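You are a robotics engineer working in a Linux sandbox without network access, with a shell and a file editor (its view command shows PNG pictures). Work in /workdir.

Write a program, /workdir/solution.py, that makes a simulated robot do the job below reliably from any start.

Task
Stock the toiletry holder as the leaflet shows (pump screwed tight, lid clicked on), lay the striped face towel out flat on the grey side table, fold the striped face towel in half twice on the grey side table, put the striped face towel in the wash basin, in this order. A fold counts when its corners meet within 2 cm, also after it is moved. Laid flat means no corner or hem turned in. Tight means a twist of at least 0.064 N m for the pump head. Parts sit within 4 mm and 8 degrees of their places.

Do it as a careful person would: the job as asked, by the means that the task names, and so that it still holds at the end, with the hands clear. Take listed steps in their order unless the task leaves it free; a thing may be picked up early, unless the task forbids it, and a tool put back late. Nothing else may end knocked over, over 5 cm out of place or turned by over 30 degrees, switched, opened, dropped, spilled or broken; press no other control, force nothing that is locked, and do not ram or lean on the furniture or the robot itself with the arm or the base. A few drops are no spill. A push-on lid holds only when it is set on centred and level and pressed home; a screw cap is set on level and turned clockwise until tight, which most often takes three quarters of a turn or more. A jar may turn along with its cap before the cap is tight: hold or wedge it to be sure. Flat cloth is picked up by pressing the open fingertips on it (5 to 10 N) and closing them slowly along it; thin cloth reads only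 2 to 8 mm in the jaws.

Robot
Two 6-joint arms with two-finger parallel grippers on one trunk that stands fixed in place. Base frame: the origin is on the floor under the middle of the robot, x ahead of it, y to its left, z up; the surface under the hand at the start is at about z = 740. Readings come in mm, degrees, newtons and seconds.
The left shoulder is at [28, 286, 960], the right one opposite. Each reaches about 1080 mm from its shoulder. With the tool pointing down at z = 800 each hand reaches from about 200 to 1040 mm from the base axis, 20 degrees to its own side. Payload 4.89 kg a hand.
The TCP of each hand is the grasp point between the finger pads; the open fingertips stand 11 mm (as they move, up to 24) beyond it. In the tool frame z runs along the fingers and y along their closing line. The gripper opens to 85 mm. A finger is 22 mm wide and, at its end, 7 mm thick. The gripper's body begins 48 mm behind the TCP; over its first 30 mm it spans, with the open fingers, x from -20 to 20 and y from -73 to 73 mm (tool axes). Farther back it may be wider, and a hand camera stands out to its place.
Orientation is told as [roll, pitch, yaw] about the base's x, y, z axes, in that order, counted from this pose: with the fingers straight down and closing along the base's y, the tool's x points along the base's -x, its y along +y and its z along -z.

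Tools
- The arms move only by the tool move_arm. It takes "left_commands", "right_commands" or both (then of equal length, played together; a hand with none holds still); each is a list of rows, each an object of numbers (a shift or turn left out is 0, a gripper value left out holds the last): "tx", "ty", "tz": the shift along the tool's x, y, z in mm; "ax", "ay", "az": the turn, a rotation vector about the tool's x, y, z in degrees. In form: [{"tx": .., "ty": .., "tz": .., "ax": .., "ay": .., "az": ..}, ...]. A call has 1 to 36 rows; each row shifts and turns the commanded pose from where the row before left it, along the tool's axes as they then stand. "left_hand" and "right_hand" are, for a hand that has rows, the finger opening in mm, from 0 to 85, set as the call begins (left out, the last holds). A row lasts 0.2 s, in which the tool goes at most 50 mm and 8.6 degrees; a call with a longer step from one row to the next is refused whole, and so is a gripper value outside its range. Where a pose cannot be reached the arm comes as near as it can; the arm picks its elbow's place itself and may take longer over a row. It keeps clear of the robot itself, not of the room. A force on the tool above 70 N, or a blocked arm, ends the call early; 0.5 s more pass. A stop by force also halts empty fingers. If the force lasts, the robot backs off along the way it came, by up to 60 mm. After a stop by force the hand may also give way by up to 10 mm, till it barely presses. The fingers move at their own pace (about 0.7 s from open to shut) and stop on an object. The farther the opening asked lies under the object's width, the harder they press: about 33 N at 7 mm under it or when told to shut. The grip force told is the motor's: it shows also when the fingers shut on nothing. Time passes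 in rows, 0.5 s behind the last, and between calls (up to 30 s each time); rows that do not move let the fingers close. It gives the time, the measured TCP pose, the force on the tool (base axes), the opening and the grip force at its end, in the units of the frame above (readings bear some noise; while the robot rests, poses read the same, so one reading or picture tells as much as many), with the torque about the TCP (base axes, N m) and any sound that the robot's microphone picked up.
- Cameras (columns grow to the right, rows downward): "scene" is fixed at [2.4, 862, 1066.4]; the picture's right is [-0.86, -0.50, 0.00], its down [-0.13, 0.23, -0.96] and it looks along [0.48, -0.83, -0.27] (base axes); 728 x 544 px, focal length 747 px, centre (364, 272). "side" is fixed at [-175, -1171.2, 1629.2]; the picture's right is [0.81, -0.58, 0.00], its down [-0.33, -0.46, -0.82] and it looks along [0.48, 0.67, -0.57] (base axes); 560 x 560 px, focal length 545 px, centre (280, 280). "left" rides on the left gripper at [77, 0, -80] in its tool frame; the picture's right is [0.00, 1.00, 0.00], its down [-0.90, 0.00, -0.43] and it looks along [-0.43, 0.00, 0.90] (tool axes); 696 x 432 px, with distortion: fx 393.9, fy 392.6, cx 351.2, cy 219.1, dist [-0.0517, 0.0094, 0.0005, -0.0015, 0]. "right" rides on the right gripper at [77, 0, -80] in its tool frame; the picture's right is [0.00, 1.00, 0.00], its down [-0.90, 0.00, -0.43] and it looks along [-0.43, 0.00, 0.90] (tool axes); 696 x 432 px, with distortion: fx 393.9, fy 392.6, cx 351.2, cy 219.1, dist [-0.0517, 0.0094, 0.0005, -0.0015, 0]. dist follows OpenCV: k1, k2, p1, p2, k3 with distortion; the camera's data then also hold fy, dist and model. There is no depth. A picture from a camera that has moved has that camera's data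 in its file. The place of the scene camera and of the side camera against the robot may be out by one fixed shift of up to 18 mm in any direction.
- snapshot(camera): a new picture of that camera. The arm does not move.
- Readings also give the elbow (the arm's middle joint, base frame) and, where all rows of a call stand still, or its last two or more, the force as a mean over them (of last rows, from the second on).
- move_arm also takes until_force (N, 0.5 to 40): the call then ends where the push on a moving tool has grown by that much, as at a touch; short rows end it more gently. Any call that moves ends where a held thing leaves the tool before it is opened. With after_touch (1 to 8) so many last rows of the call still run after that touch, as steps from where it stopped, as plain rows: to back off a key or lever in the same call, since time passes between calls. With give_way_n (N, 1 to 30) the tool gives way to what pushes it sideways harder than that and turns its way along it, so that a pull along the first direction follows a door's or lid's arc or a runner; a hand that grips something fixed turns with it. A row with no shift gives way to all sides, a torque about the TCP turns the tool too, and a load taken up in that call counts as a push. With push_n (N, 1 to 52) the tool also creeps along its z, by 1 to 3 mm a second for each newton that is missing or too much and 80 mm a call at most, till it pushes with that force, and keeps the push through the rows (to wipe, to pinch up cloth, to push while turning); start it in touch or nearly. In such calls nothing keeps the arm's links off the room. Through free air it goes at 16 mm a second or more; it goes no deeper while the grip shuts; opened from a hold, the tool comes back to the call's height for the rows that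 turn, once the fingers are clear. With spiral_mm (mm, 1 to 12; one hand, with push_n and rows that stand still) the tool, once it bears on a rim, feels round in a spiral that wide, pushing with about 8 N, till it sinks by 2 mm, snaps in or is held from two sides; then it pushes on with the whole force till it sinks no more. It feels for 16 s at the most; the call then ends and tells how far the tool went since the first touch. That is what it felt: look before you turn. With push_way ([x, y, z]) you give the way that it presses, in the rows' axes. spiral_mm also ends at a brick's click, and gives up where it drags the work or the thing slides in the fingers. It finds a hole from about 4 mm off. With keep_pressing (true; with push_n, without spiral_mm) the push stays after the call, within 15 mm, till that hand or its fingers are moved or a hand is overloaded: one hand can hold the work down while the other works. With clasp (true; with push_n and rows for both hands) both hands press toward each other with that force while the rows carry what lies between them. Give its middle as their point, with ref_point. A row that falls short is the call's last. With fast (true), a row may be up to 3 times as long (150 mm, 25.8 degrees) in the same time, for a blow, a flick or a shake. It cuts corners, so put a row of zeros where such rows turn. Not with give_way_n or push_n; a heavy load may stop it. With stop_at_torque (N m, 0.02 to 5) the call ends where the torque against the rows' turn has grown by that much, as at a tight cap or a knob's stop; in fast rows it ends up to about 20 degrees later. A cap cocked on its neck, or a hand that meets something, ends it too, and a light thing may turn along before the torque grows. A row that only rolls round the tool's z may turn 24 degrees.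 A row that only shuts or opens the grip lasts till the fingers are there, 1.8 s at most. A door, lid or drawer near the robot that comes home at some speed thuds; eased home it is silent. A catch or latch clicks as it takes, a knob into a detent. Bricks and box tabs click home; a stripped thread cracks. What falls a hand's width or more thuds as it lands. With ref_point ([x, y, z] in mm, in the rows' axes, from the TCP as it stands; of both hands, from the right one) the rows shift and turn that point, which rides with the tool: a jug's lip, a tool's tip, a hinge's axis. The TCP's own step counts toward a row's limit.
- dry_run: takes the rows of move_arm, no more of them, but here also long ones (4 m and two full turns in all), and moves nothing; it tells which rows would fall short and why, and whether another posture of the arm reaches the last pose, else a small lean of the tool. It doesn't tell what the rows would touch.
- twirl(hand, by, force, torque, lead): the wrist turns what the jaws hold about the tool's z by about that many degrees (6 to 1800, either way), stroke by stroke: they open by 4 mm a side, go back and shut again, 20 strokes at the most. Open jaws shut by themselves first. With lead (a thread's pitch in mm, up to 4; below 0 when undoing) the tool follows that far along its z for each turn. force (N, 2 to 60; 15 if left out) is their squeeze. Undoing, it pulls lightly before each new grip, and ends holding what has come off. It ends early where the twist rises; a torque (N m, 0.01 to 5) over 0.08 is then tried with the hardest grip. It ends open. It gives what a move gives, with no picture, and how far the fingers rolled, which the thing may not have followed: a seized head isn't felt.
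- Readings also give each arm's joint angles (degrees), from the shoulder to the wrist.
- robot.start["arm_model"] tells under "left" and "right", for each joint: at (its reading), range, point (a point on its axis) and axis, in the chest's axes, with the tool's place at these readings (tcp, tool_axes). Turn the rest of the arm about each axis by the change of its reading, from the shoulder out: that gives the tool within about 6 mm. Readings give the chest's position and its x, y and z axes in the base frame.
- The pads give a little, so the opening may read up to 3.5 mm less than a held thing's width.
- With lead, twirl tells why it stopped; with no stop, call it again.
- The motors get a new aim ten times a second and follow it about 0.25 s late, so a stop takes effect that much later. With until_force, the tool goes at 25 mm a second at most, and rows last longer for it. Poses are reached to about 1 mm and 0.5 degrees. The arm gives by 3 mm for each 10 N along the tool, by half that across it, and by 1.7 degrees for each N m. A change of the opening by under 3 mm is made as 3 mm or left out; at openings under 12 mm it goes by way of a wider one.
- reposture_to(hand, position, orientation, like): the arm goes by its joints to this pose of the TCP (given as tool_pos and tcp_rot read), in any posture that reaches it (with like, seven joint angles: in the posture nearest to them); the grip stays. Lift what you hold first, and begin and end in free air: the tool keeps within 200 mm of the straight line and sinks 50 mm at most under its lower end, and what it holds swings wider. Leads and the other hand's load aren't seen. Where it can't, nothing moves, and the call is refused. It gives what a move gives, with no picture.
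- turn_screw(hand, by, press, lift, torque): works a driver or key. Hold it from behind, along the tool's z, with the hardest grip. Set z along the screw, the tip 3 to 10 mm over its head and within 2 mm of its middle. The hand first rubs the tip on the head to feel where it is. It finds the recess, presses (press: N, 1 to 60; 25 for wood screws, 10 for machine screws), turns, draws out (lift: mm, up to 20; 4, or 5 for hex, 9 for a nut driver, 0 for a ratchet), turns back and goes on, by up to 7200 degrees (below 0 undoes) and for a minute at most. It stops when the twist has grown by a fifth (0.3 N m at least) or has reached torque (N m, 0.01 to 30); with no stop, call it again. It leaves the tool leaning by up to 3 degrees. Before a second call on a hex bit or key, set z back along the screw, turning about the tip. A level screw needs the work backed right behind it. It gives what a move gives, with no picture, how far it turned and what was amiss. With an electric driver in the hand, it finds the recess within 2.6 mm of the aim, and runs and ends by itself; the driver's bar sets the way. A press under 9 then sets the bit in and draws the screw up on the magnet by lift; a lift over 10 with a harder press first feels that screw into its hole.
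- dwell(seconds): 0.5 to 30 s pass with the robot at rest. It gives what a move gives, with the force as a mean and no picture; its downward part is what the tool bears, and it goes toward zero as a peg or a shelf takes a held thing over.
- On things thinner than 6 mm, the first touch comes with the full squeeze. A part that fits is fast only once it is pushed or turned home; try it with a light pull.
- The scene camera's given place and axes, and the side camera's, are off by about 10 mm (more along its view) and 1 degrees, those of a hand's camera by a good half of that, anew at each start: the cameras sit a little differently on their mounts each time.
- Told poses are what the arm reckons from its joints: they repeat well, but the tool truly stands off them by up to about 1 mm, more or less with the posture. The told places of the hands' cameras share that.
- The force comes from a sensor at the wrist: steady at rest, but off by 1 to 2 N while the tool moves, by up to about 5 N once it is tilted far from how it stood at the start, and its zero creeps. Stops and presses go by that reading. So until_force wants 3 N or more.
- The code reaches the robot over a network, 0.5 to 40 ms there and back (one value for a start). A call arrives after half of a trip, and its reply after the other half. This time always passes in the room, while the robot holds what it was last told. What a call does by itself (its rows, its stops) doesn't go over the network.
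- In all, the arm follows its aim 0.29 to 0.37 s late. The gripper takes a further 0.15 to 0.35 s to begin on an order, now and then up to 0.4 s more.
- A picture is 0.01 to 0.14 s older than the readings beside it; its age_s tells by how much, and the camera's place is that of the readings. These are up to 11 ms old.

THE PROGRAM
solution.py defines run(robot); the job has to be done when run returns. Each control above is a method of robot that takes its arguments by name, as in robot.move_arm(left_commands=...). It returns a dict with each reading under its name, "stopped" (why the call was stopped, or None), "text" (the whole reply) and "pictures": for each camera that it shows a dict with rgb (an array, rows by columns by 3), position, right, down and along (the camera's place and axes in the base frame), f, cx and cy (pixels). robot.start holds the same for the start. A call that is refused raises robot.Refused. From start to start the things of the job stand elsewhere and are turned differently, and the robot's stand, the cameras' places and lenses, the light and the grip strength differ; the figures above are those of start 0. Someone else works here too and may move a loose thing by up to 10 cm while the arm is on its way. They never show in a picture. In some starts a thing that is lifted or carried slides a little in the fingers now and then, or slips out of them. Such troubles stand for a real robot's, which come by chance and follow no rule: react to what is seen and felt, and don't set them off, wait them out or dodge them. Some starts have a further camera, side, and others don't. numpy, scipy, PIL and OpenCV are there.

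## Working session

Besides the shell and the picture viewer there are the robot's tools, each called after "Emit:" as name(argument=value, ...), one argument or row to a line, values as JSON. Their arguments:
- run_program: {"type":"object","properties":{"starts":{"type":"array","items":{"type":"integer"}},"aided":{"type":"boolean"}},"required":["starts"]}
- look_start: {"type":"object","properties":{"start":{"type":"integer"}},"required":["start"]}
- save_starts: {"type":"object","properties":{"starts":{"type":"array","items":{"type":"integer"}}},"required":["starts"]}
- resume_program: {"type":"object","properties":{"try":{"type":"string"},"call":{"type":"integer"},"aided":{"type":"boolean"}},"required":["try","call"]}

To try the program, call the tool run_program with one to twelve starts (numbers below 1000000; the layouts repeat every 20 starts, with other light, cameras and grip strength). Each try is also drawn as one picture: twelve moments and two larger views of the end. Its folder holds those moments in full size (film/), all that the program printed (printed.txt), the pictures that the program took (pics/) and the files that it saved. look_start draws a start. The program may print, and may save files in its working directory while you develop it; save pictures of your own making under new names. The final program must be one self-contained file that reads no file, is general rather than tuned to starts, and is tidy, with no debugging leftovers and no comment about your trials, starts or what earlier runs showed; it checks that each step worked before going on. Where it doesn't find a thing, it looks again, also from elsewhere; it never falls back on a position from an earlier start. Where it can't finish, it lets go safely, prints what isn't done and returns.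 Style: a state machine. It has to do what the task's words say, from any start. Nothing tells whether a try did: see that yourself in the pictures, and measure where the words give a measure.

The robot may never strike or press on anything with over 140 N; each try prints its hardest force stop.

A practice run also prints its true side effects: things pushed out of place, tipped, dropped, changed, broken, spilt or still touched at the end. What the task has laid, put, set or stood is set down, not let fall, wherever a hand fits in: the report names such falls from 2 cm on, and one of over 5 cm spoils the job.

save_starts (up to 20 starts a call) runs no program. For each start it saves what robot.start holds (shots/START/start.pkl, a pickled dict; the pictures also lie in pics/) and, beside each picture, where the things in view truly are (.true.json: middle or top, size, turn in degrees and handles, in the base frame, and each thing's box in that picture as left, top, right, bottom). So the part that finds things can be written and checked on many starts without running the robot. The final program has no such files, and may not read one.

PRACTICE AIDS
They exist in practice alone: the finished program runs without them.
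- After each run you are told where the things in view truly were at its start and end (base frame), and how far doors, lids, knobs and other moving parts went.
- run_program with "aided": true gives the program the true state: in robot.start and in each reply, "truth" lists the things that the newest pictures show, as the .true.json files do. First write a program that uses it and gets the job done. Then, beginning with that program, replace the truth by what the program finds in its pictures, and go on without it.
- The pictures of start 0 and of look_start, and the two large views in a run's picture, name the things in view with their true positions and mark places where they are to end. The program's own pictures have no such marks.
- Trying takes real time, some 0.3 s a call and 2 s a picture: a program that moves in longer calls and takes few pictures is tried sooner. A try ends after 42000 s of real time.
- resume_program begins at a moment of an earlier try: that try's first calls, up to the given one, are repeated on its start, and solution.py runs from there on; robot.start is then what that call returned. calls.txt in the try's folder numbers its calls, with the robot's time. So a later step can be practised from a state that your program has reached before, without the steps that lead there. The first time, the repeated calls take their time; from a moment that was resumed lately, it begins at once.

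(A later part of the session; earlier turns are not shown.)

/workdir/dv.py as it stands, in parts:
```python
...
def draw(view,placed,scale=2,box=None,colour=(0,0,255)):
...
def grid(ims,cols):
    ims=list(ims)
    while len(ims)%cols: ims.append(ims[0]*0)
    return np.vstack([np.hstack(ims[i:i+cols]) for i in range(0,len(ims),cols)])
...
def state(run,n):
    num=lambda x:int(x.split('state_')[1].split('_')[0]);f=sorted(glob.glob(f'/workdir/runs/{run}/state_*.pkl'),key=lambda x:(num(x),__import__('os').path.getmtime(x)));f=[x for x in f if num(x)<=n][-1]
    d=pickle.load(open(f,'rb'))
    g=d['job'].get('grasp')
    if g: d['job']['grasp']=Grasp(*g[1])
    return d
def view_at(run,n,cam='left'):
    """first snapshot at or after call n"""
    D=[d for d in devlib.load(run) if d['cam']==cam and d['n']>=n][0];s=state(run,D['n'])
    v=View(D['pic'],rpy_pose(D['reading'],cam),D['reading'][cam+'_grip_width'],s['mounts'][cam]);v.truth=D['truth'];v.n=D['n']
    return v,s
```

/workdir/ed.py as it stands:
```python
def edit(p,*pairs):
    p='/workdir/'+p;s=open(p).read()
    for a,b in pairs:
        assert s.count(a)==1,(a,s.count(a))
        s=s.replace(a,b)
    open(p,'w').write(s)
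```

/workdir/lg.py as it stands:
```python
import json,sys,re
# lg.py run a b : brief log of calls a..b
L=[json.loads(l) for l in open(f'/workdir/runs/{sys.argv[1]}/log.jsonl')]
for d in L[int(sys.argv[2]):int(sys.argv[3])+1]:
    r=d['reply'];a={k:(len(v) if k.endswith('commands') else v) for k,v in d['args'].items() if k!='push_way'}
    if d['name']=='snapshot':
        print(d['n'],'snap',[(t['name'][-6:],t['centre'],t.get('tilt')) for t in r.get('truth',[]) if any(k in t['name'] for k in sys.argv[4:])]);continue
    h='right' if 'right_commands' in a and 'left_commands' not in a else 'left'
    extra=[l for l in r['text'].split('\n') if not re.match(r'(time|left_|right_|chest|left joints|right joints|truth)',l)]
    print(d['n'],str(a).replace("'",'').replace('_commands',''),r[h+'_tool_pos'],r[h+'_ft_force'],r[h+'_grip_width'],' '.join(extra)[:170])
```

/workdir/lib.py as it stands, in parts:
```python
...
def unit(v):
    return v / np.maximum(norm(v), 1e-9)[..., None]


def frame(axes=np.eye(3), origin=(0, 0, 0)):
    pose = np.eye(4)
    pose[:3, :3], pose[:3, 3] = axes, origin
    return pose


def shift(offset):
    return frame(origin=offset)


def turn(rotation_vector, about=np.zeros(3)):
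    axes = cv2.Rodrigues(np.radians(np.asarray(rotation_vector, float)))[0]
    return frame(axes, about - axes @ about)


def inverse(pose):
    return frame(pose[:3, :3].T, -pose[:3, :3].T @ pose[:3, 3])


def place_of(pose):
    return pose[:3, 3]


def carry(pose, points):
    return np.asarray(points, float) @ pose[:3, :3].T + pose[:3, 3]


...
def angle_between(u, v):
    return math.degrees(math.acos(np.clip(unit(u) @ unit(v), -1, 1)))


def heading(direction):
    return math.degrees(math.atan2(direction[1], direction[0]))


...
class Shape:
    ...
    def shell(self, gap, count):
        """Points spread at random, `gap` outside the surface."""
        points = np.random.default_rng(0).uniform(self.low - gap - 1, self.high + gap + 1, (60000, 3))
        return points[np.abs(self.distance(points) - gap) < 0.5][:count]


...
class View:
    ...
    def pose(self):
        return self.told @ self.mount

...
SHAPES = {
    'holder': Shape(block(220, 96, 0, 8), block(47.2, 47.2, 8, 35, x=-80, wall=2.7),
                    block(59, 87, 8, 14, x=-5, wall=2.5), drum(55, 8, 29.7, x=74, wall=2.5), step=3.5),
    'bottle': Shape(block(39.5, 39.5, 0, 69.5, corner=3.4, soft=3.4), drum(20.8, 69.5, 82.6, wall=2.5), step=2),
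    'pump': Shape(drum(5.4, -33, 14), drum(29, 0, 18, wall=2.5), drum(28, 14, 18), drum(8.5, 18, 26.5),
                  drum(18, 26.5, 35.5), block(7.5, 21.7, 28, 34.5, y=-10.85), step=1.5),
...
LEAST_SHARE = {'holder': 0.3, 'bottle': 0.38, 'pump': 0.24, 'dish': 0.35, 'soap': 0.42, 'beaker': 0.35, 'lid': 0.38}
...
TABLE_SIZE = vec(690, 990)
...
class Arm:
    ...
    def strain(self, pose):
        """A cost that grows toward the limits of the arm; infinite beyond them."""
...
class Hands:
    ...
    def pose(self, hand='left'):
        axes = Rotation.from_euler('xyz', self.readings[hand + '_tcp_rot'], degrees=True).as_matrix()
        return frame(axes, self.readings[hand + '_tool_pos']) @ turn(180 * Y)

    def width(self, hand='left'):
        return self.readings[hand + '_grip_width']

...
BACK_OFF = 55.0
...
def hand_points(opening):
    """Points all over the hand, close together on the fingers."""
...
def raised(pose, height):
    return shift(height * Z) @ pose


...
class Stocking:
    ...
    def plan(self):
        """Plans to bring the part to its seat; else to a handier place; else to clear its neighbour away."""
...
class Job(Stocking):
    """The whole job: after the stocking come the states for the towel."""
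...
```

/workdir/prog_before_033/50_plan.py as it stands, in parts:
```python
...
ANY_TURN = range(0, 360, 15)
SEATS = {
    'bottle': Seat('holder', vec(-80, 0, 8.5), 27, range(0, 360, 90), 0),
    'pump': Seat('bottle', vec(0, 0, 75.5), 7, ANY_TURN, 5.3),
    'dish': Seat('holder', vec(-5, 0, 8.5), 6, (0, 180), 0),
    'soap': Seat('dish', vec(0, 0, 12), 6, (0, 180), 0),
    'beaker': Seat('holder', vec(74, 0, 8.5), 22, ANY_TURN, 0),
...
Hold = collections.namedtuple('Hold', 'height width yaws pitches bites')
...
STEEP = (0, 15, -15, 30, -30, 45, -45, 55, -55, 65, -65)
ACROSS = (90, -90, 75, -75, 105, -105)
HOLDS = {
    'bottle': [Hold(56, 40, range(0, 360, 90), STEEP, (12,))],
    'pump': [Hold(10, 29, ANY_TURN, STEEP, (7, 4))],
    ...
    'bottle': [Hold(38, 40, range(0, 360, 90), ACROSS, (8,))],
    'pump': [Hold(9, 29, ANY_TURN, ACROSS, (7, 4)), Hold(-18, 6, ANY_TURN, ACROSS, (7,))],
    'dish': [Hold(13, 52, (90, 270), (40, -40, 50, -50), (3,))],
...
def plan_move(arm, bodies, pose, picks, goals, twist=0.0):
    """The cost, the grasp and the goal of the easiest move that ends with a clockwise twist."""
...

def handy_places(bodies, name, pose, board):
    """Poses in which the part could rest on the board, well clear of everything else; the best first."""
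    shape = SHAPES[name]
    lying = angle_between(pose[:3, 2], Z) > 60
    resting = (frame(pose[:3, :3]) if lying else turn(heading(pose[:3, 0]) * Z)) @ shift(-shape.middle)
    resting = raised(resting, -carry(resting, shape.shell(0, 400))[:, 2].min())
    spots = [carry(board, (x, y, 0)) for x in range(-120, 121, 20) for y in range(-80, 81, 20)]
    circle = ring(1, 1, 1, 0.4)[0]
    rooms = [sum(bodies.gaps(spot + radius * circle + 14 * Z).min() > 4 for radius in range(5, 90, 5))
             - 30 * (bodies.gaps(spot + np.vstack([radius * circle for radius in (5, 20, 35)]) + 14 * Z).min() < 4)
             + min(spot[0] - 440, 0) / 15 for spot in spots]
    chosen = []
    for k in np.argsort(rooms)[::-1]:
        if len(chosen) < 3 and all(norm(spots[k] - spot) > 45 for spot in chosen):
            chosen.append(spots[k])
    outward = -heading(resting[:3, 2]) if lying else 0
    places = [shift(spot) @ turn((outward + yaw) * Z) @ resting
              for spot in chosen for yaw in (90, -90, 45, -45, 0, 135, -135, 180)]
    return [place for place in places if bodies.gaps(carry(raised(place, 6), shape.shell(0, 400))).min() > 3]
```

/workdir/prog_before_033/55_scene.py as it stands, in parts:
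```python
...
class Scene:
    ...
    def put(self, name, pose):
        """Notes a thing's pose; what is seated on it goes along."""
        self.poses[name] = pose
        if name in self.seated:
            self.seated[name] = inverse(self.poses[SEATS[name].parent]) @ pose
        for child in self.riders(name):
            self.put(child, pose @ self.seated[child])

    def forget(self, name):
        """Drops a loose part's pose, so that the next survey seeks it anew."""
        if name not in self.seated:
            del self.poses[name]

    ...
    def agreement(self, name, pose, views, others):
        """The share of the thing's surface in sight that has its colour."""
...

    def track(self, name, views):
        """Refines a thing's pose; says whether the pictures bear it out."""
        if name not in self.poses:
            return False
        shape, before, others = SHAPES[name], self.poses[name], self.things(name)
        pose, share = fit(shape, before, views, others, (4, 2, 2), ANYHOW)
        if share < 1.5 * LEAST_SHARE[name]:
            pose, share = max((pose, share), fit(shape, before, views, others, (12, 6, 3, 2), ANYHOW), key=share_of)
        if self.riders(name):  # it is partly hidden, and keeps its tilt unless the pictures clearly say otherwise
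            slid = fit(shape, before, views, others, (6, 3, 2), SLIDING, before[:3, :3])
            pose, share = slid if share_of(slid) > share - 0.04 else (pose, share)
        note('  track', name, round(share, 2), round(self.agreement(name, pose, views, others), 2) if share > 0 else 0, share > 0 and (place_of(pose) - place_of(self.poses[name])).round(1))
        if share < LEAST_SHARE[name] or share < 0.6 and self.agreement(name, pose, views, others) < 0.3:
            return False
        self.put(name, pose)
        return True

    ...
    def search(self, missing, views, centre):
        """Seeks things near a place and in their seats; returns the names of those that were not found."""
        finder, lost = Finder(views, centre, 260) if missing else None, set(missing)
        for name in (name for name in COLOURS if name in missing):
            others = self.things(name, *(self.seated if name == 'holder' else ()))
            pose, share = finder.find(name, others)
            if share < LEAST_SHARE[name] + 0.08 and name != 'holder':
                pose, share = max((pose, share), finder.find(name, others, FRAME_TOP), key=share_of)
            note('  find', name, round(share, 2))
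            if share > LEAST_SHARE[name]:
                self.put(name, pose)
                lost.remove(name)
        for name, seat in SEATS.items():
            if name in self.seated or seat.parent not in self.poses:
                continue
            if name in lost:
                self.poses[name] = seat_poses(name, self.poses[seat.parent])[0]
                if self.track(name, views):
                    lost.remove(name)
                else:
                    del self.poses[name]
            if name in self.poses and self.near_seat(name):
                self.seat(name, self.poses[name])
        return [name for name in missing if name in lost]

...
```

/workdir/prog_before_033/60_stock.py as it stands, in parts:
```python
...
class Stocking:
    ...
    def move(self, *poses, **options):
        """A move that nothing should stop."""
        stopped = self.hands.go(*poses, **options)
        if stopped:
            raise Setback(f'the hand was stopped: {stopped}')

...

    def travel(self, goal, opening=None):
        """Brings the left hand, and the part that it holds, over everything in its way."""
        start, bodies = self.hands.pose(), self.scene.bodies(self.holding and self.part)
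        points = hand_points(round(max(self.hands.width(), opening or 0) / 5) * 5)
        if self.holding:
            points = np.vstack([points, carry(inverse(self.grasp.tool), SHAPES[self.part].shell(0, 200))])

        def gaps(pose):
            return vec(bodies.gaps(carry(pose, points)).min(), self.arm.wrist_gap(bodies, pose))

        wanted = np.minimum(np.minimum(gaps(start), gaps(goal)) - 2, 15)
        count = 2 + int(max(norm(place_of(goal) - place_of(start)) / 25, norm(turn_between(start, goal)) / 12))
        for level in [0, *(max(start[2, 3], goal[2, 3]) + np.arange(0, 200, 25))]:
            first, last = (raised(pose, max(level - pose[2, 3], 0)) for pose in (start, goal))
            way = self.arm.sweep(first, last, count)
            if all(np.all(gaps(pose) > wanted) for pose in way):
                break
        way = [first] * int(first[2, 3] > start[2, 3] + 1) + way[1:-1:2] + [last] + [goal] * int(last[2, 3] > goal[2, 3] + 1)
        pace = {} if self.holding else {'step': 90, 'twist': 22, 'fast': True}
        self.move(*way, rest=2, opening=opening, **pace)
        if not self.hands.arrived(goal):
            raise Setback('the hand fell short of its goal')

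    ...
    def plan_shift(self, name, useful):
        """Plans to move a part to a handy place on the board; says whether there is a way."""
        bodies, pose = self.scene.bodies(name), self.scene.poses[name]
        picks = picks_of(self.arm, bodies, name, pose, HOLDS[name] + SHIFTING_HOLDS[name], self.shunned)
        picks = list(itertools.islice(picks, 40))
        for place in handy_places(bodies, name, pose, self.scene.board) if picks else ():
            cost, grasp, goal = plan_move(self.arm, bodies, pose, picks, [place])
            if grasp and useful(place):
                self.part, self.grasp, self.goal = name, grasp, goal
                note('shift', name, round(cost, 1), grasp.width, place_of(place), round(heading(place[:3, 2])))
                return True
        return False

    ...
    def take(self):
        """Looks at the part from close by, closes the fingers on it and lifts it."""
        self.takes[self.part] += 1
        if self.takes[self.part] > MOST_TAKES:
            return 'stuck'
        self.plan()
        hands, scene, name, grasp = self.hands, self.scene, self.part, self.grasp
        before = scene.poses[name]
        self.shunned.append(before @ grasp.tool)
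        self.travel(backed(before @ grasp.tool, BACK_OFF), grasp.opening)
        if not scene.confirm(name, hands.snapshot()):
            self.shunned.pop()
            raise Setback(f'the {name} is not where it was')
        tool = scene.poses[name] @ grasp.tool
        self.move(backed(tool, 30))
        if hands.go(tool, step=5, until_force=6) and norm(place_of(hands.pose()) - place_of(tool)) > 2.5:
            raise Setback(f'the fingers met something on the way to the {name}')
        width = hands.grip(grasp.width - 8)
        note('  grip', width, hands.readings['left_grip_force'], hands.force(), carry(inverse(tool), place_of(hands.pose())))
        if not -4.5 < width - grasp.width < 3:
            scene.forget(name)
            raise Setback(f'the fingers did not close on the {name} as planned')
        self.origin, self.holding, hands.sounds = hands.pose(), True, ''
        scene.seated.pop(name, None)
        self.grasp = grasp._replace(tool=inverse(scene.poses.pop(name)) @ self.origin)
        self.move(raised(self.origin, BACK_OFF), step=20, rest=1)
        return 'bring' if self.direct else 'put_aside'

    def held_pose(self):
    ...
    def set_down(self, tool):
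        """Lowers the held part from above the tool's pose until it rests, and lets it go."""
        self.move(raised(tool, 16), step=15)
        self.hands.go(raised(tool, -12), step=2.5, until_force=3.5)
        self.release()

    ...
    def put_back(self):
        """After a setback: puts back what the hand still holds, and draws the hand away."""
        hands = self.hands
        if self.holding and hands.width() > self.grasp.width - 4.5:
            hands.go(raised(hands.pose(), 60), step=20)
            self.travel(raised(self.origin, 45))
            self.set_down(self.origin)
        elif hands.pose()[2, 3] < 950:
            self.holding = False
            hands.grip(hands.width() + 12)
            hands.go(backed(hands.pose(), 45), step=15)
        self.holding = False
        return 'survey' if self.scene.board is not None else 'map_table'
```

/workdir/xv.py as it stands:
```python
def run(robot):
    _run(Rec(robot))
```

View /workdir/v/m.png

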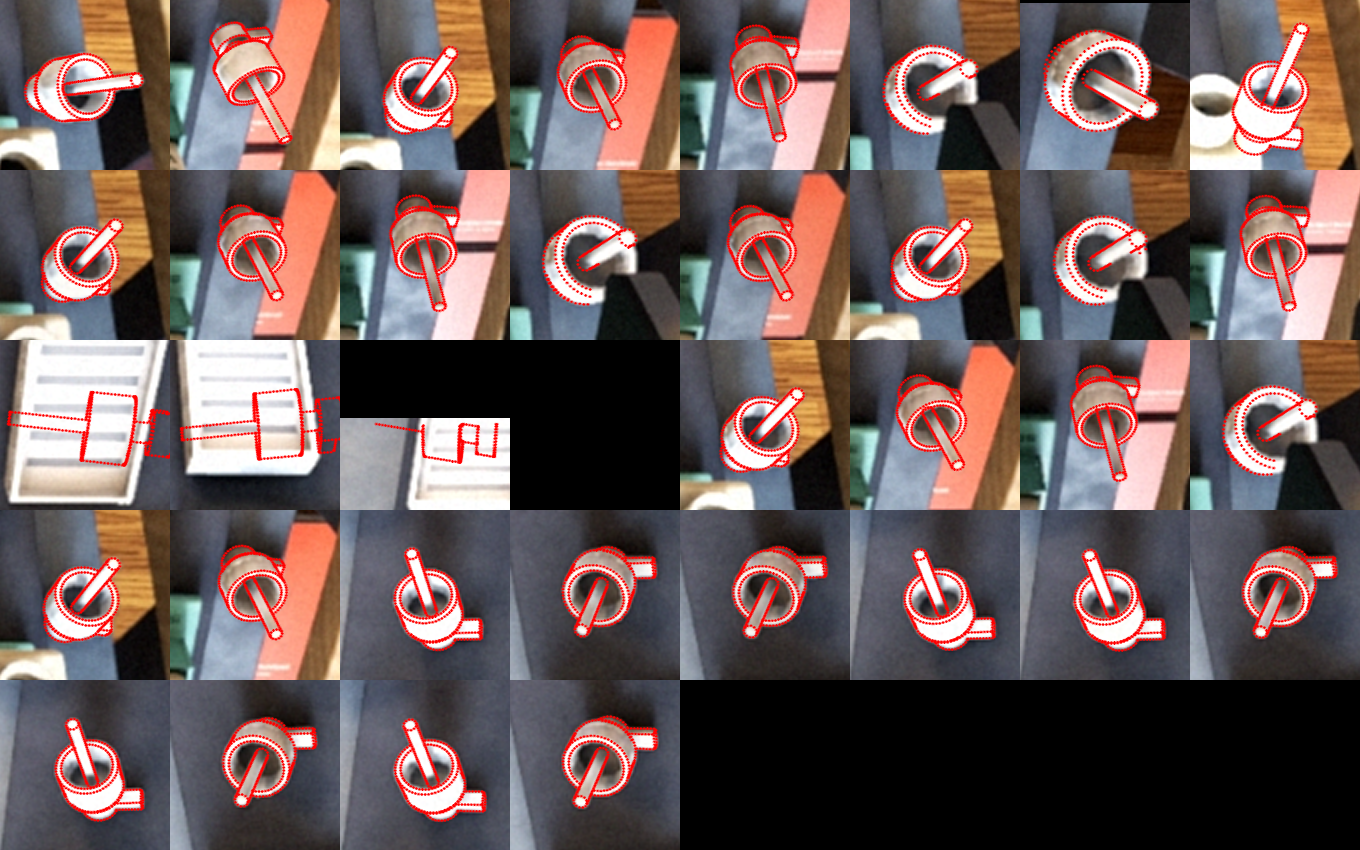

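```bash
cd /workdir && export OMP_NUM_THREADS=1 OPENBLAS_NUM_THREADS=1 && python - <<'E'
from ed import edit
edit('prog/50_plan.py',
("""Hold(9, 29, ANY_TURN, ACROSS, (7, 4)), Hold(-18""","""Hold(9, 29, ANY_TURN, ACROSS + FROM_BELOW, (7, 4)), Hold(-18"""),
("ACROSS = (90, -90, 75, -75, 105, -105)\n","ACROSS = (90, -90, 75, -75, 105, -105)\nFROM_BELOW = (130, -130, 145, -145)\n"),
('''    """Poses in which the part could rest on the board, well clear of everything else; the best first."""
    shape = SHAPES[name]
    lying = angle_between(pose[:3, 2], Z) > 60
    resting = (frame(pose[:3, :3]) if lying else turn(heading(pose[:3, 0]) * Z)) @ shift(-shape.middle)
''','''    """Poses in which the part could rest on the board, well clear of everything else; the best first.

    A part that stands on its head is laid on its side.
    """
    shape, tilt = SHAPES[name], angle_between(pose[:3, 2], Z)
    lying = tilt > 60
    resting = turn(90 * Y) if tilt > 135 else frame(pose[:3, :3]) if lying else turn(heading(pose[:3, 0]) * Z)
    resting = resting @ shift(-shape.middle)
'''))
E
./build.sh dev_tail.py x.py xv.py
cat > t57.py <<'E'
from t50 import *
def job_at(run,n):
    d=state(run,n)
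    class R: start=d['start']
    job=Job(R);vars(job.scene).update(d['scene']);job.hands.readings.update(d['readings']);job.part=d['job']['part']
    return job
if __name__=='__main__':
  for n,pos,tilt in ((78,(457,360,779),159),(126,(447,356,775),180),(253,(390,154,781),180)):
    for yaw in (0,45,90,135,180,225,270,315):
        job=job_at('034_start81',n);job.part='pump'
        job.scene.poses['pump']=shift(pos)@turn(yaw*Z)@turn(tilt*Y)@turn(yaw*2*Z*(tilt<180));t=time.time()
        try: job.plan()
        except Setback as e: print('!!',e)
        print('   ',n,yaw,round(time.time()-t,1),'s')
E
python t57.py 2>&1 | paste - - - | cut -c1-200
cat runs/03[04]_*/notes.txt runs/027_*/notes.txt | awk '$1=="track" && $3>0.45 {print $2, $4}' | sort -k1,1 -k2,2n | awk '{a[$1]=a[$1]" "$2; n[$1]++} END{for(k in a){split(a[k],v," "); print k,n[k],v[1],v[2],v[3],v[4],v[int(n[k]/10)+1]}}'
```

```text
shift pump 18.5 29 [432.34 306.98 760.34] -90	plan pump inf False 29 49 14 55	    78 0 3.1 s
shift dish 0.3 52 [388.9  145.69 746.39] 0	plan dish inf False 52 72 159 0	    78 45 2.4 s
shift dish 0.3 52 [388.9  145.69 746.39] 0	plan dish inf False 52 72 159 0	    78 90 2.0 s
shift dish 0.3 52 [388.9  145.69 746.39] 0	plan dish inf False 52 72 159 0	    78 135 2.4 s
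shift pump 14.8 29 [432.34 306.98 760.34] -90	plan pump inf False 29 49 14 55	    78 180 3.0 s
shift dish 0.3 52 [388.9  145.69 746.39] 0	plan dish inf False 52 72 159 0	    78 225 1.9 s
shift dish 0.3 52 [388.9  145.69 746.39] 0	plan dish inf False 52 72 159 0	    78 270 1.8 s
shift dish 0.3 52 [388.9  145.69 746.39] 0	plan dish inf False 52 72 159 0	    78 315 2.0 s
shift dish 0.3 52 [388.9  145.69 746.39] 0	plan dish inf False 52 72 180 0	    126 0 1.8 s
shift dish 0.3 52 [388.9  145.69 746.39] 0	plan dish inf False 52 72 180 0	    126 45 1.9 s
shift pump 13.5 29 [425.14 304.48 760.34] 90	plan pump inf False 29 49 50 40	    126 90 2.4 s
shift dish 0.3 52 [388.9  145.69 746.39] 0	plan dish inf False 52 72 180 0	    126 135 1.9 s
shift dish 0.3 52 [388.9  145.69 746.39] 0	plan dish inf False 52 72 180 0	    126 180 1.9 s
shift pump 13.8 29 [425.14 304.48 760.34] 90	plan pump inf False 29 49 50 40	    126 225 2.3 s
shift dish 0.3 52 [388.9  145.69 746.39] 0	plan dish inf False 52 72 180 0	    126 270 1.9 s
shift dish 0.3 52 [388.9  145.69 746.39] 0	plan dish inf False 52 72 180 0	    126 315 1.8 s
shift pump 10.1 29 [385.3  144.44 760.34] 90	plan pump inf False 29 49 50 40	    253 0 2.7 s
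shift pump 12.8 29 [385.3  144.44 760.34] 90	plan pump inf False 29 49 35 55	    253 45 2.8 s
shift pump 10.8 29 [385.3  144.44 760.34] 90	plan pump inf False 29 49 50 40	    253 90 3.1 s
shift dish 0.2 80 [428.74 305.73 746.39] 0	plan dish inf False 80 85 180 0	    253 135 2.3 s
shift pump 12.1 29 [385.3  144.44 760.34] 90	plan pump inf False 29 49 35 55	    253 180 3.2 s
shift dish 0.2 80 [428.74 305.73 746.39] 0	plan dish inf False 80 85 180 0	    253 225 2.4 s
shift pump 10.3 29 [385.3  144.44 760.34] 90	plan pump inf False 29 49 50 40	    253 270 3.1 s
shift pump 10.2 29 [385.3  144.44 760.34] 90	plan pump inf False 29 49 50 40	    253 315 2.9 s
dish 188 0.26 0.3 0.32 0.36 0.73
lid 355 0.73 0.73 0.74 0.75 0.91
pump 70 0.37 0.47 0.48 0.51 0.63
beaker 288 0.63 0.63 0.63 0.65 0.77
holder 289 0.56 0.58 0.59 0.6 0.77
bottle 15 0.43 0.8 0.87 0.91 0.8
soap 251 0.08 0.08 0.08 0.08 0.38
```

```bash
cd /workdir && export OMP_NUM_THREADS=1 OPENBLAS_NUM_THREADS=1 && python - <<'E'
from ed import edit
edit('prog/60_stock.py',
("""            cost, grasp, goal = plan_move(self.arm, bodies, pose, picks, [place])
            if grasp and useful(place):
""","""            goals = [place @ turn(roll * Z) for roll in (SEATS[name].turns if on_its_head(pose) else [0])]
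            cost, grasp, goal = plan_move(self.arm, bodies, pose, picks, goals)
            if grasp and useful(goal):
"""))
edit('prog/50_plan.py',
('''def handy_places(''','''def on_its_head(pose):
    return angle_between(pose[:3, 2], Z) > 135


def handy_places('''),
('''    shape, tilt = SHAPES[name], angle_between(pose[:3, 2], Z)
    lying = tilt > 60
    resting = turn(90 * Y) if tilt > 135 else frame''','''    shape = SHAPES[name]
    lying = angle_between(pose[:3, 2], Z) > 60
    resting = turn(90 * Y) if on_its_head(pose) else frame'''))
E
./build.sh dev_tail.py x.py xv.py
python t57.py 2>&1 | paste - - - | cut -c1-200
```

```text
shift pump 7.0 6 [425.14 304.48 760.34] 90	plan pump inf False 6 26 57 15	    78 0 3.2 s
shift pump 6.7 6 [425.14 304.48 760.34] 90	plan pump inf False 6 26 54 15	    78 45 3.4 s
shift pump 6.8 6 [425.14 304.48 760.34] 90	plan pump inf False 6 26 55 15	    78 90 3.2 s
shift pump 7.3 6 [425.14 304.48 760.34] 90	plan pump inf False 6 26 57 15	    78 135 3.4 s
shift pump 7.9 6 [425.14 304.48 760.34] 90	plan pump inf False 6 26 57 15	    78 180 3.5 s
shift pump 7.3 6 [425.14 304.48 760.34] 90	plan pump inf False 6 26 54 15	    78 225 3.1 s
shift pump 8.0 6 [425.14 304.48 760.34] 90	plan pump inf False 6 26 57 15	    78 270 3.2 s
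shift pump 11.9 29 [425.14 304.48 760.34] 90	plan pump inf False 29 49 48 40	    78 315 2.7 s
shift pump 13.5 29 [425.14 304.48 760.34] 90	plan pump inf False 29 49 50 40	    126 0 3.2 s
shift pump 13.5 29 [425.14 304.48 760.34] 90	plan pump inf False 29 49 50 40	    126 45 3.3 s
shift pump 13.5 29 [425.14 304.48 760.34] 90	plan pump inf False 29 49 50 40	    126 90 2.9 s
shift pump 13.5 29 [425.14 304.48 760.34] 90	plan pump inf False 29 49 50 40	    126 135 2.7 s
shift pump 13.5 29 [425.14 304.48 760.34] 90	plan pump inf False 29 49 50 40	    126 180 3.3 s
shift pump 13.5 29 [425.14 304.48 760.34] 90	plan pump inf False 29 49 50 40	    126 225 2.7 s
shift pump 13.5 29 [425.14 304.48 760.34] 90	plan pump inf False 29 49 50 40	    126 270 2.9 s
shift pump 13.5 29 [425.14 304.48 760.34] 90	plan pump inf False 29 49 50 40	    126 315 3.3 s
shift pump 10.1 29 [385.3  144.44 760.34] 90	plan pump inf False 29 49 50 40	    253 0 3.8 s
shift pump 10.1 29 [385.3  144.44 760.34] 90	plan pump inf False 29 49 50 40	    253 45 2.8 s
shift pump 10.1 29 [385.3  144.44 760.34] 90	plan pump inf False 29 49 50 40	    253 90 3.9 s
shift pump 10.1 29 [385.3  144.44 760.34] 90	plan pump inf False 29 49 50 40	    253 135 3.9 s
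shift pump 10.1 29 [385.3  144.44 760.34] 90	plan pump inf False 29 49 50 40	    253 180 3.4 s
shift pump 10.1 29 [385.3  144.44 760.34] 90	plan pump inf False 29 49 50 40	    253 225 3.9 s
shift pump 10.1 29 [385.3  144.44 760.34] 90	plan pump inf False 29 49 50 40	    253 270 3.9 s
shift pump 10.1 29 [385.3  144.44 760.34] 90	plan pump inf False 29 49 50 40	    253 315 3.8 s
```

```bash
cd /workdir && export OMP_NUM_THREADS=1 OPENBLAS_NUM_THREADS=1 && python - <<'E'
from ed import edit
edit('prog/60_stock.py',
("""        start, bodies = self.hands.pose(), self.scene.bodies(self.holding and self.part)
        points = hand_points(round(max(self.hands.width(), opening or 0) / 5) * 5)
        if self.holding:
            points = np.vstack([points, carry(inverse(self.grasp.tool), SHAPES[self.part].shell(0, 200))])
""","""        start, bodies = self.hands.pose(), self.scene.bodies(self.holding and self.part)
        points = self.moving_points(opening or 0)
"""),
('''    def travel(self, goal, opening=None):
''','''    def moving_points(self, opening=0.0):
        """Points all over the left hand and the part that it holds, in the tool's frame."""
        points = hand_points(round(max(self.hands.width(), opening) / 5) * 5)
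        if self.holding:
            points = np.vstack([points, carry(inverse(self.grasp.tool), SHAPES[self.part].shell(0, 200))])
        return points

    def travel(self, goal, opening=None):
'''),
("""        self.move(raised(self.origin, BACK_OFF), step=20, rest=1)
        return 'bring' if self.direct else 'put_aside'
""",'''        self.lift()
        return 'bring' if self.direct else 'put_aside'

    def lift(self):
        """Lifts the held part, and away from the table's edge if that is near and the way is free."""
        scene, start = self.scene, raised(self.origin, 15)
        bodies, points = scene.bodies(), self.moving_points()
        to_edge = np.min(TABLE_SIZE / 2 - np.abs(place_of(start) - place_of(scene.table))[:2])
        inward = unit((place_of(scene.board) - place_of(start)) * (1, 1, 0))
        for reach in np.linspace(max(120 - to_edge, 0), 0, 4):
            way = [shift(part * (reach * inward + (BACK_OFF - 15) * Z)) @ start for part in np.linspace(0, 1, 6)]
            if all(bodies.gaps(carry(pose, points)).min() > 8 for pose in way) and self.arm.strain(way[-1]) < math.inf:
                break
        self.move(start, way[-1], step=20, rest=1)
'''),
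("""            self.set_down(self.origin)
""","""            self.set_down(self.origin)
            self.scene.forget(self.part)
"""))
edit('prog/55_scene.py',
("""        if share < LEAST_SHARE[name] or share < 0.6 and self.agreement(name, pose, views, others) < 0.3:
            return False
""","""        if not self.borne_out(name, pose, share, views, others):
            return False
"""),
('''    def track(self, name, views):
''','''    def borne_out(self, name, pose, share, views, others):
        """Whether enough of a thing's edges were found; if they are not many, it also has to have its colour."""
        return share > LEAST_SHARE[name] and (share > 0.6 or self.agreement(name, pose, views, others) > 0.3)

    def track(self, name, views):
'''),
("""            if share > LEAST_SHARE[name]:
                self.put(name, pose)
                lost.remove(name)""","""            if self.borne_out(name, pose, share, views, others):
                self.put(name, pose)
                lost.remove(name)"""))
E
./build.sh dev_tail.py x.py xv.py; cat xr.py; grep -n "take the soap\|to the soap" runs/034_*/notes.txt; grep -B8 -A3 "way to the soap" runs/034_start80/notes.txt runs/034_start82/notes.txt | cut -d- -f2- | cut -c1-150; grep -B8 -A2 "out of reach" runs/034_start82/notes.txt | cut -c1-200
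```

```text
import glob as _glob
def _which(robot):
    t=robot.start['time']
    C=[]
    for run,n in CASES:
        for l in open(f'/workdir/runs/{run}/log.jsonl'):
            d=_json.loads(l)
            if d['n']==n: C.append((abs(d['reply']['time']-t)+norm(np.subtract(d['reply']['right_tool_pos'],robot.start['right_tool_pos'])),run,n));break
    return min(C)[1:]
CASES=[('030_start67',250),('030_start73',291),('030_start61',326)]
def run(robot):
    name,n=_which(robot)
    robot=Rec(robot)
    job,state=load_state(Job,robot,f'/workdir/runs/{name}/state_{n}_lay.pkl')
    hands=job.hands
    def say(w): print(name,w,hands.readings['time'],[(hands.width(h),hands.readings[h+'_grip_force'],float(hands.force(h)[2]),hands.readings[h+'_tool_pos'][2]) for h in HANDS])
    hands.readings.update({k:v for k,v in _START.items() if k!='pictures'})
    say('start')
    weak=lambda: hands.readings['right_grip_force']<15
    hands.grip(hands.width('right')+5,'right');say('opened')
    hands.grip(0,'right');say('plain shut')
    if weak():
        hands.grip(14,'right');say('opened 14')
        hands.grip(0,'right');say('plain shut')
    hands.follow({h:[raised(hands.pose(h),100)] for h in HANDS},step=35);say('lifted');report(job,'lifted')
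    print(corners_now(job)[0].tolist())
    print(job.lay());say('laid');print(corners_now(job)[0].tolist(),corners_now(job)[1])
_r=run
def run(robot):
    global _START
    _START=dict(robot.start);_r(robot)
runs/034_start80/notes.txt:116:!! the fingers met something on the way to the soap
runs/034_start82/notes.txt:131:!! the fingers met something on the way to the soap
  track lid 0.61 0.94 [0.  0.4 0. ]
  track beaker 0.6 0.82 [0.5 0.5 0. ]
  track soap 0.84 0.9 [-0.2  0.3 -0.4]
  sits dish 0.65 0.64 0.8 0.74
  sits pump 0.31 0.34 0.7 0.99
== take soap 161 270.0
plan soap 1.4 True 68 85 3 5
  confirm soap 0.93 0.91 0.3 [-0.2 -0.2  0. ] [-0.   0.   0.6]
runs/034_start80/notes.txt:!! the fingers met something on the way to the soap
== recover soap 165 278.6
== survey soap 167 280.8
  track holder 0.43 0.76 [-0.1 -0.  -0. ]
-
  track lid 0.72 0.93 [ 0.   0.1 -0.1]
  track beaker 0.64 0.83 [0.2 0.2 0.3]
  track soap 0.92 0.77 [ 0.3 -0.2  0.6]
  sits dish 0.58 0.57 0.3 0.84
  sits pump 0.33 0.34 0.1 0.99
== take soap 183 288.9
plan soap 1.0 True 68 85 1 0
  confirm soap 0.96 0.87 0.4 [-0.3  0.1 -0. ] [ 0. -0. -0.]
runs/034_start82/notes.txt:!! the fingers met something on the way to the soap
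== recover soap 187 295.9
== survey soap 189 298.2
  track holder 0.51 0.92 [-0.1  0.1 -0. ]
  confirm pump 0.58 0.92 0.7 [-0.4  0.6 -0. ] [-0.2 -0.   0.1]
  grip 28.8 37.0 [-0.4 -0.3  0. ] [0.27 0.29 0.27]
== bring pump 66 103.0
  hold 0.55 28.8
  confirm bottle 0.41 0.94 0.2 [0.1 0.2 0. ] [-0.  -0.  -0.2]
== seat pump 69 111.2
  seat True 0.2 [ 0.1  1.3 -0.5]
  started [-2.5 -0.7  0.6] [ 0.19 -0.11 -0.13] None
!! the hand was stopped: out of reach
== recover pump 73 117.9
== survey pump 75 120.5
```

```bash
cd /workdir && python lg.py 034_start80 162 166 | cut -c1-200; python lg.py 034_start82 184 188| cut -c1-200; python lg.py 034_start82 70 75 | cut -c1-330; sed -n '116,130p' runs/034_start80/notes.txt | cut -c1-120;  sed -n '131,143p' runs/034_start82/notes.txt | cut -c1-120
```

```text
162 {left: 18, fast: True, left_hand: 85.0} [345.3, 307.8, 828.1] [-0.2, 0.4, 0.4] 85.0 
163 snap []
164 {left: 1} [346.5, 309.0, 801.7] [-0.3, 0.2, 0.1] 85.0 
165 {left: 6, until_force: 6} [346.6, 311.0, 778.5] [-0.2, 0.1, -0.1] 85.0 stopped in row 6 (left hand): the force on the tool changed by as much as was asked; the commanded pose now lies on the row's
166 {left: 1, left_hand: 85.0} [346.8, 310.9, 778.6] [-0.2, 0.1, 0.4] 85.0 
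184 {left: 10, fast: True, left_hand: 85.0} [416.5, 413.6, 827.8] [0.2, 0.3, 0.3] 84.8 
185 snap []
186 {left: 1} [416.4, 415.2, 803.7] [0.2, 0.0, 0.0] 84.8 
187 {left: 7, until_force: 6} [416.6, 415.4, 779.1] [1.5, 0.3, 1.9] 85.2 stopped in row 7 (left hand): the force on the tool changed by as much as was asked; the commanded pose now lies on the row's l
188 {left: 1, left_hand: 85.0} [416.5, 415.4, 779.2] [1.1, 0.4, 1.9] 85.2 
70 {left: 11, until_force: 4} [580.0, 384.4, 849.5] [0.1, 1.3, -0.5] 28.8 stopped in row 9 (left hand): the force on the tool changed by as much as was asked; the commanded pose now lies on the row's line, as far along as the tool got
71 {left: 6} [570.3, 385.9, 849.5] [-2.5, -0.7, 0.6] 28.8 
72 {left: 1, left_hand: 39.0} [570.9, 386.6, 848.4] [-0.5, 0.1, -1.5] 38.8 
73 {left: 3} [552.4, 345.7, 869.0] [-0.7, 0.8, -1.9] 38.8 left hand out of reach, approached as far as the arm can: row 3 (row 3: the arm would meet the robot's body; short by 6.0 mm and 0.0 degrees)
74 {left: 1, left_hand: 50.8} [552.4, 345.7, 869.0] [-0.7, 0.7, -1.7] 50.8 
75 {left: 3} [535.5, 308.2, 887.1] [-0.7, 0.7, -1.7] 50.8 
!! the fingers met something on the way to the soap
== recover soap 165 278.6
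== survey soap 167 280.8
  track holder 0.43 0.76 [-0.1 -0.  -0. ]
  track lid 0.63 0.94 [-0.3  0.1 -0.3]
  track beaker 0.61 0.82 [-0.1  0.  -0.2]
  track soap 0.08 0.44 [ -7.1   9.8 -12.2]
  sits dish 0.65 0.68 0.9 0.72
  sits pump 0.3 0.3 0.7 0.99
  find soap 0.89
== take soap 176 290.4
plan soap 1.3 True 68 85 1 5
  confirm soap 0.77 0.84 0.2 [-0.2  0.  -0. ] [-0.  -0.   0.1]
  grip 67.9 38.5 [-0.2  0.3  0.5] [ 0.48 -0.22 -0.42]
== bring soap 182 301.2
!! the fingers met something on the way to the soap
== recover soap 187 295.9
== survey soap 189 298.2
  track holder 0.51 0.92 [-0.1  0.1 -0. ]
  track lid 0.74 0.91 [-0.  -0.   0.4]
  track beaker 0.65 0.79 [-0.1 -0.   0.1]
  track soap 0.02 0.36 [-1.2 -4.2  7.2]
  sits dish 0.54 0.55 0.4 0.87
  sits pump 0.32 0.32 0.1 0.99
  find soap 0.88
== take soap 198 307.7
plan soap 1.5 True 68 85 2 0
  confirm soap 0.93 0.96 0.3 [-0.  -0.1 -0. ] [0.  0.  0.7]
```

```bash
cd /workdir && export OMP_NUM_THREADS=1 OPENBLAS_NUM_THREADS=1 && cat > t58.py <<'E'
from dv import *
ims=[]
for run,n1,n2 in (('034_start80',163,178),('034_start82',185,200)):
    for n in (n1,n2):
        v,s=view_at(run,n);p=s['scene']['poses']['soap'];print(run,v.n,place_of(p),round(heading(p[:3,0])),p[:3,2],place_of(v.tool),round(heading(v.tool[:3,1])))
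        ims.append(draw(v,[(SHAPES['soap'],p)],1))
cv2.imwrite('v/m.png',grid(ims,2))
E
python t58.py
```

```text
034_start80 163 [347.4  311.87 745.29] -93 [-0.02 -0.04  1.  ] [345.3 307.8 828.1] -3
034_start80 178 [373.58 296.65 745.28] -93 [-0.01 -0.02  1.  ] [372.6 296.7 828.3] 177
034_start82 185 [417.12 415.52 746.37] -111 [-0.01 -0.01  1.  ] [416.5 413.6 827.8] 158
034_start82 200 [387.03 407.2  746.21] -112 [-0.02  0.02  1.  ] [385.1 408.3 828.3] -22
```

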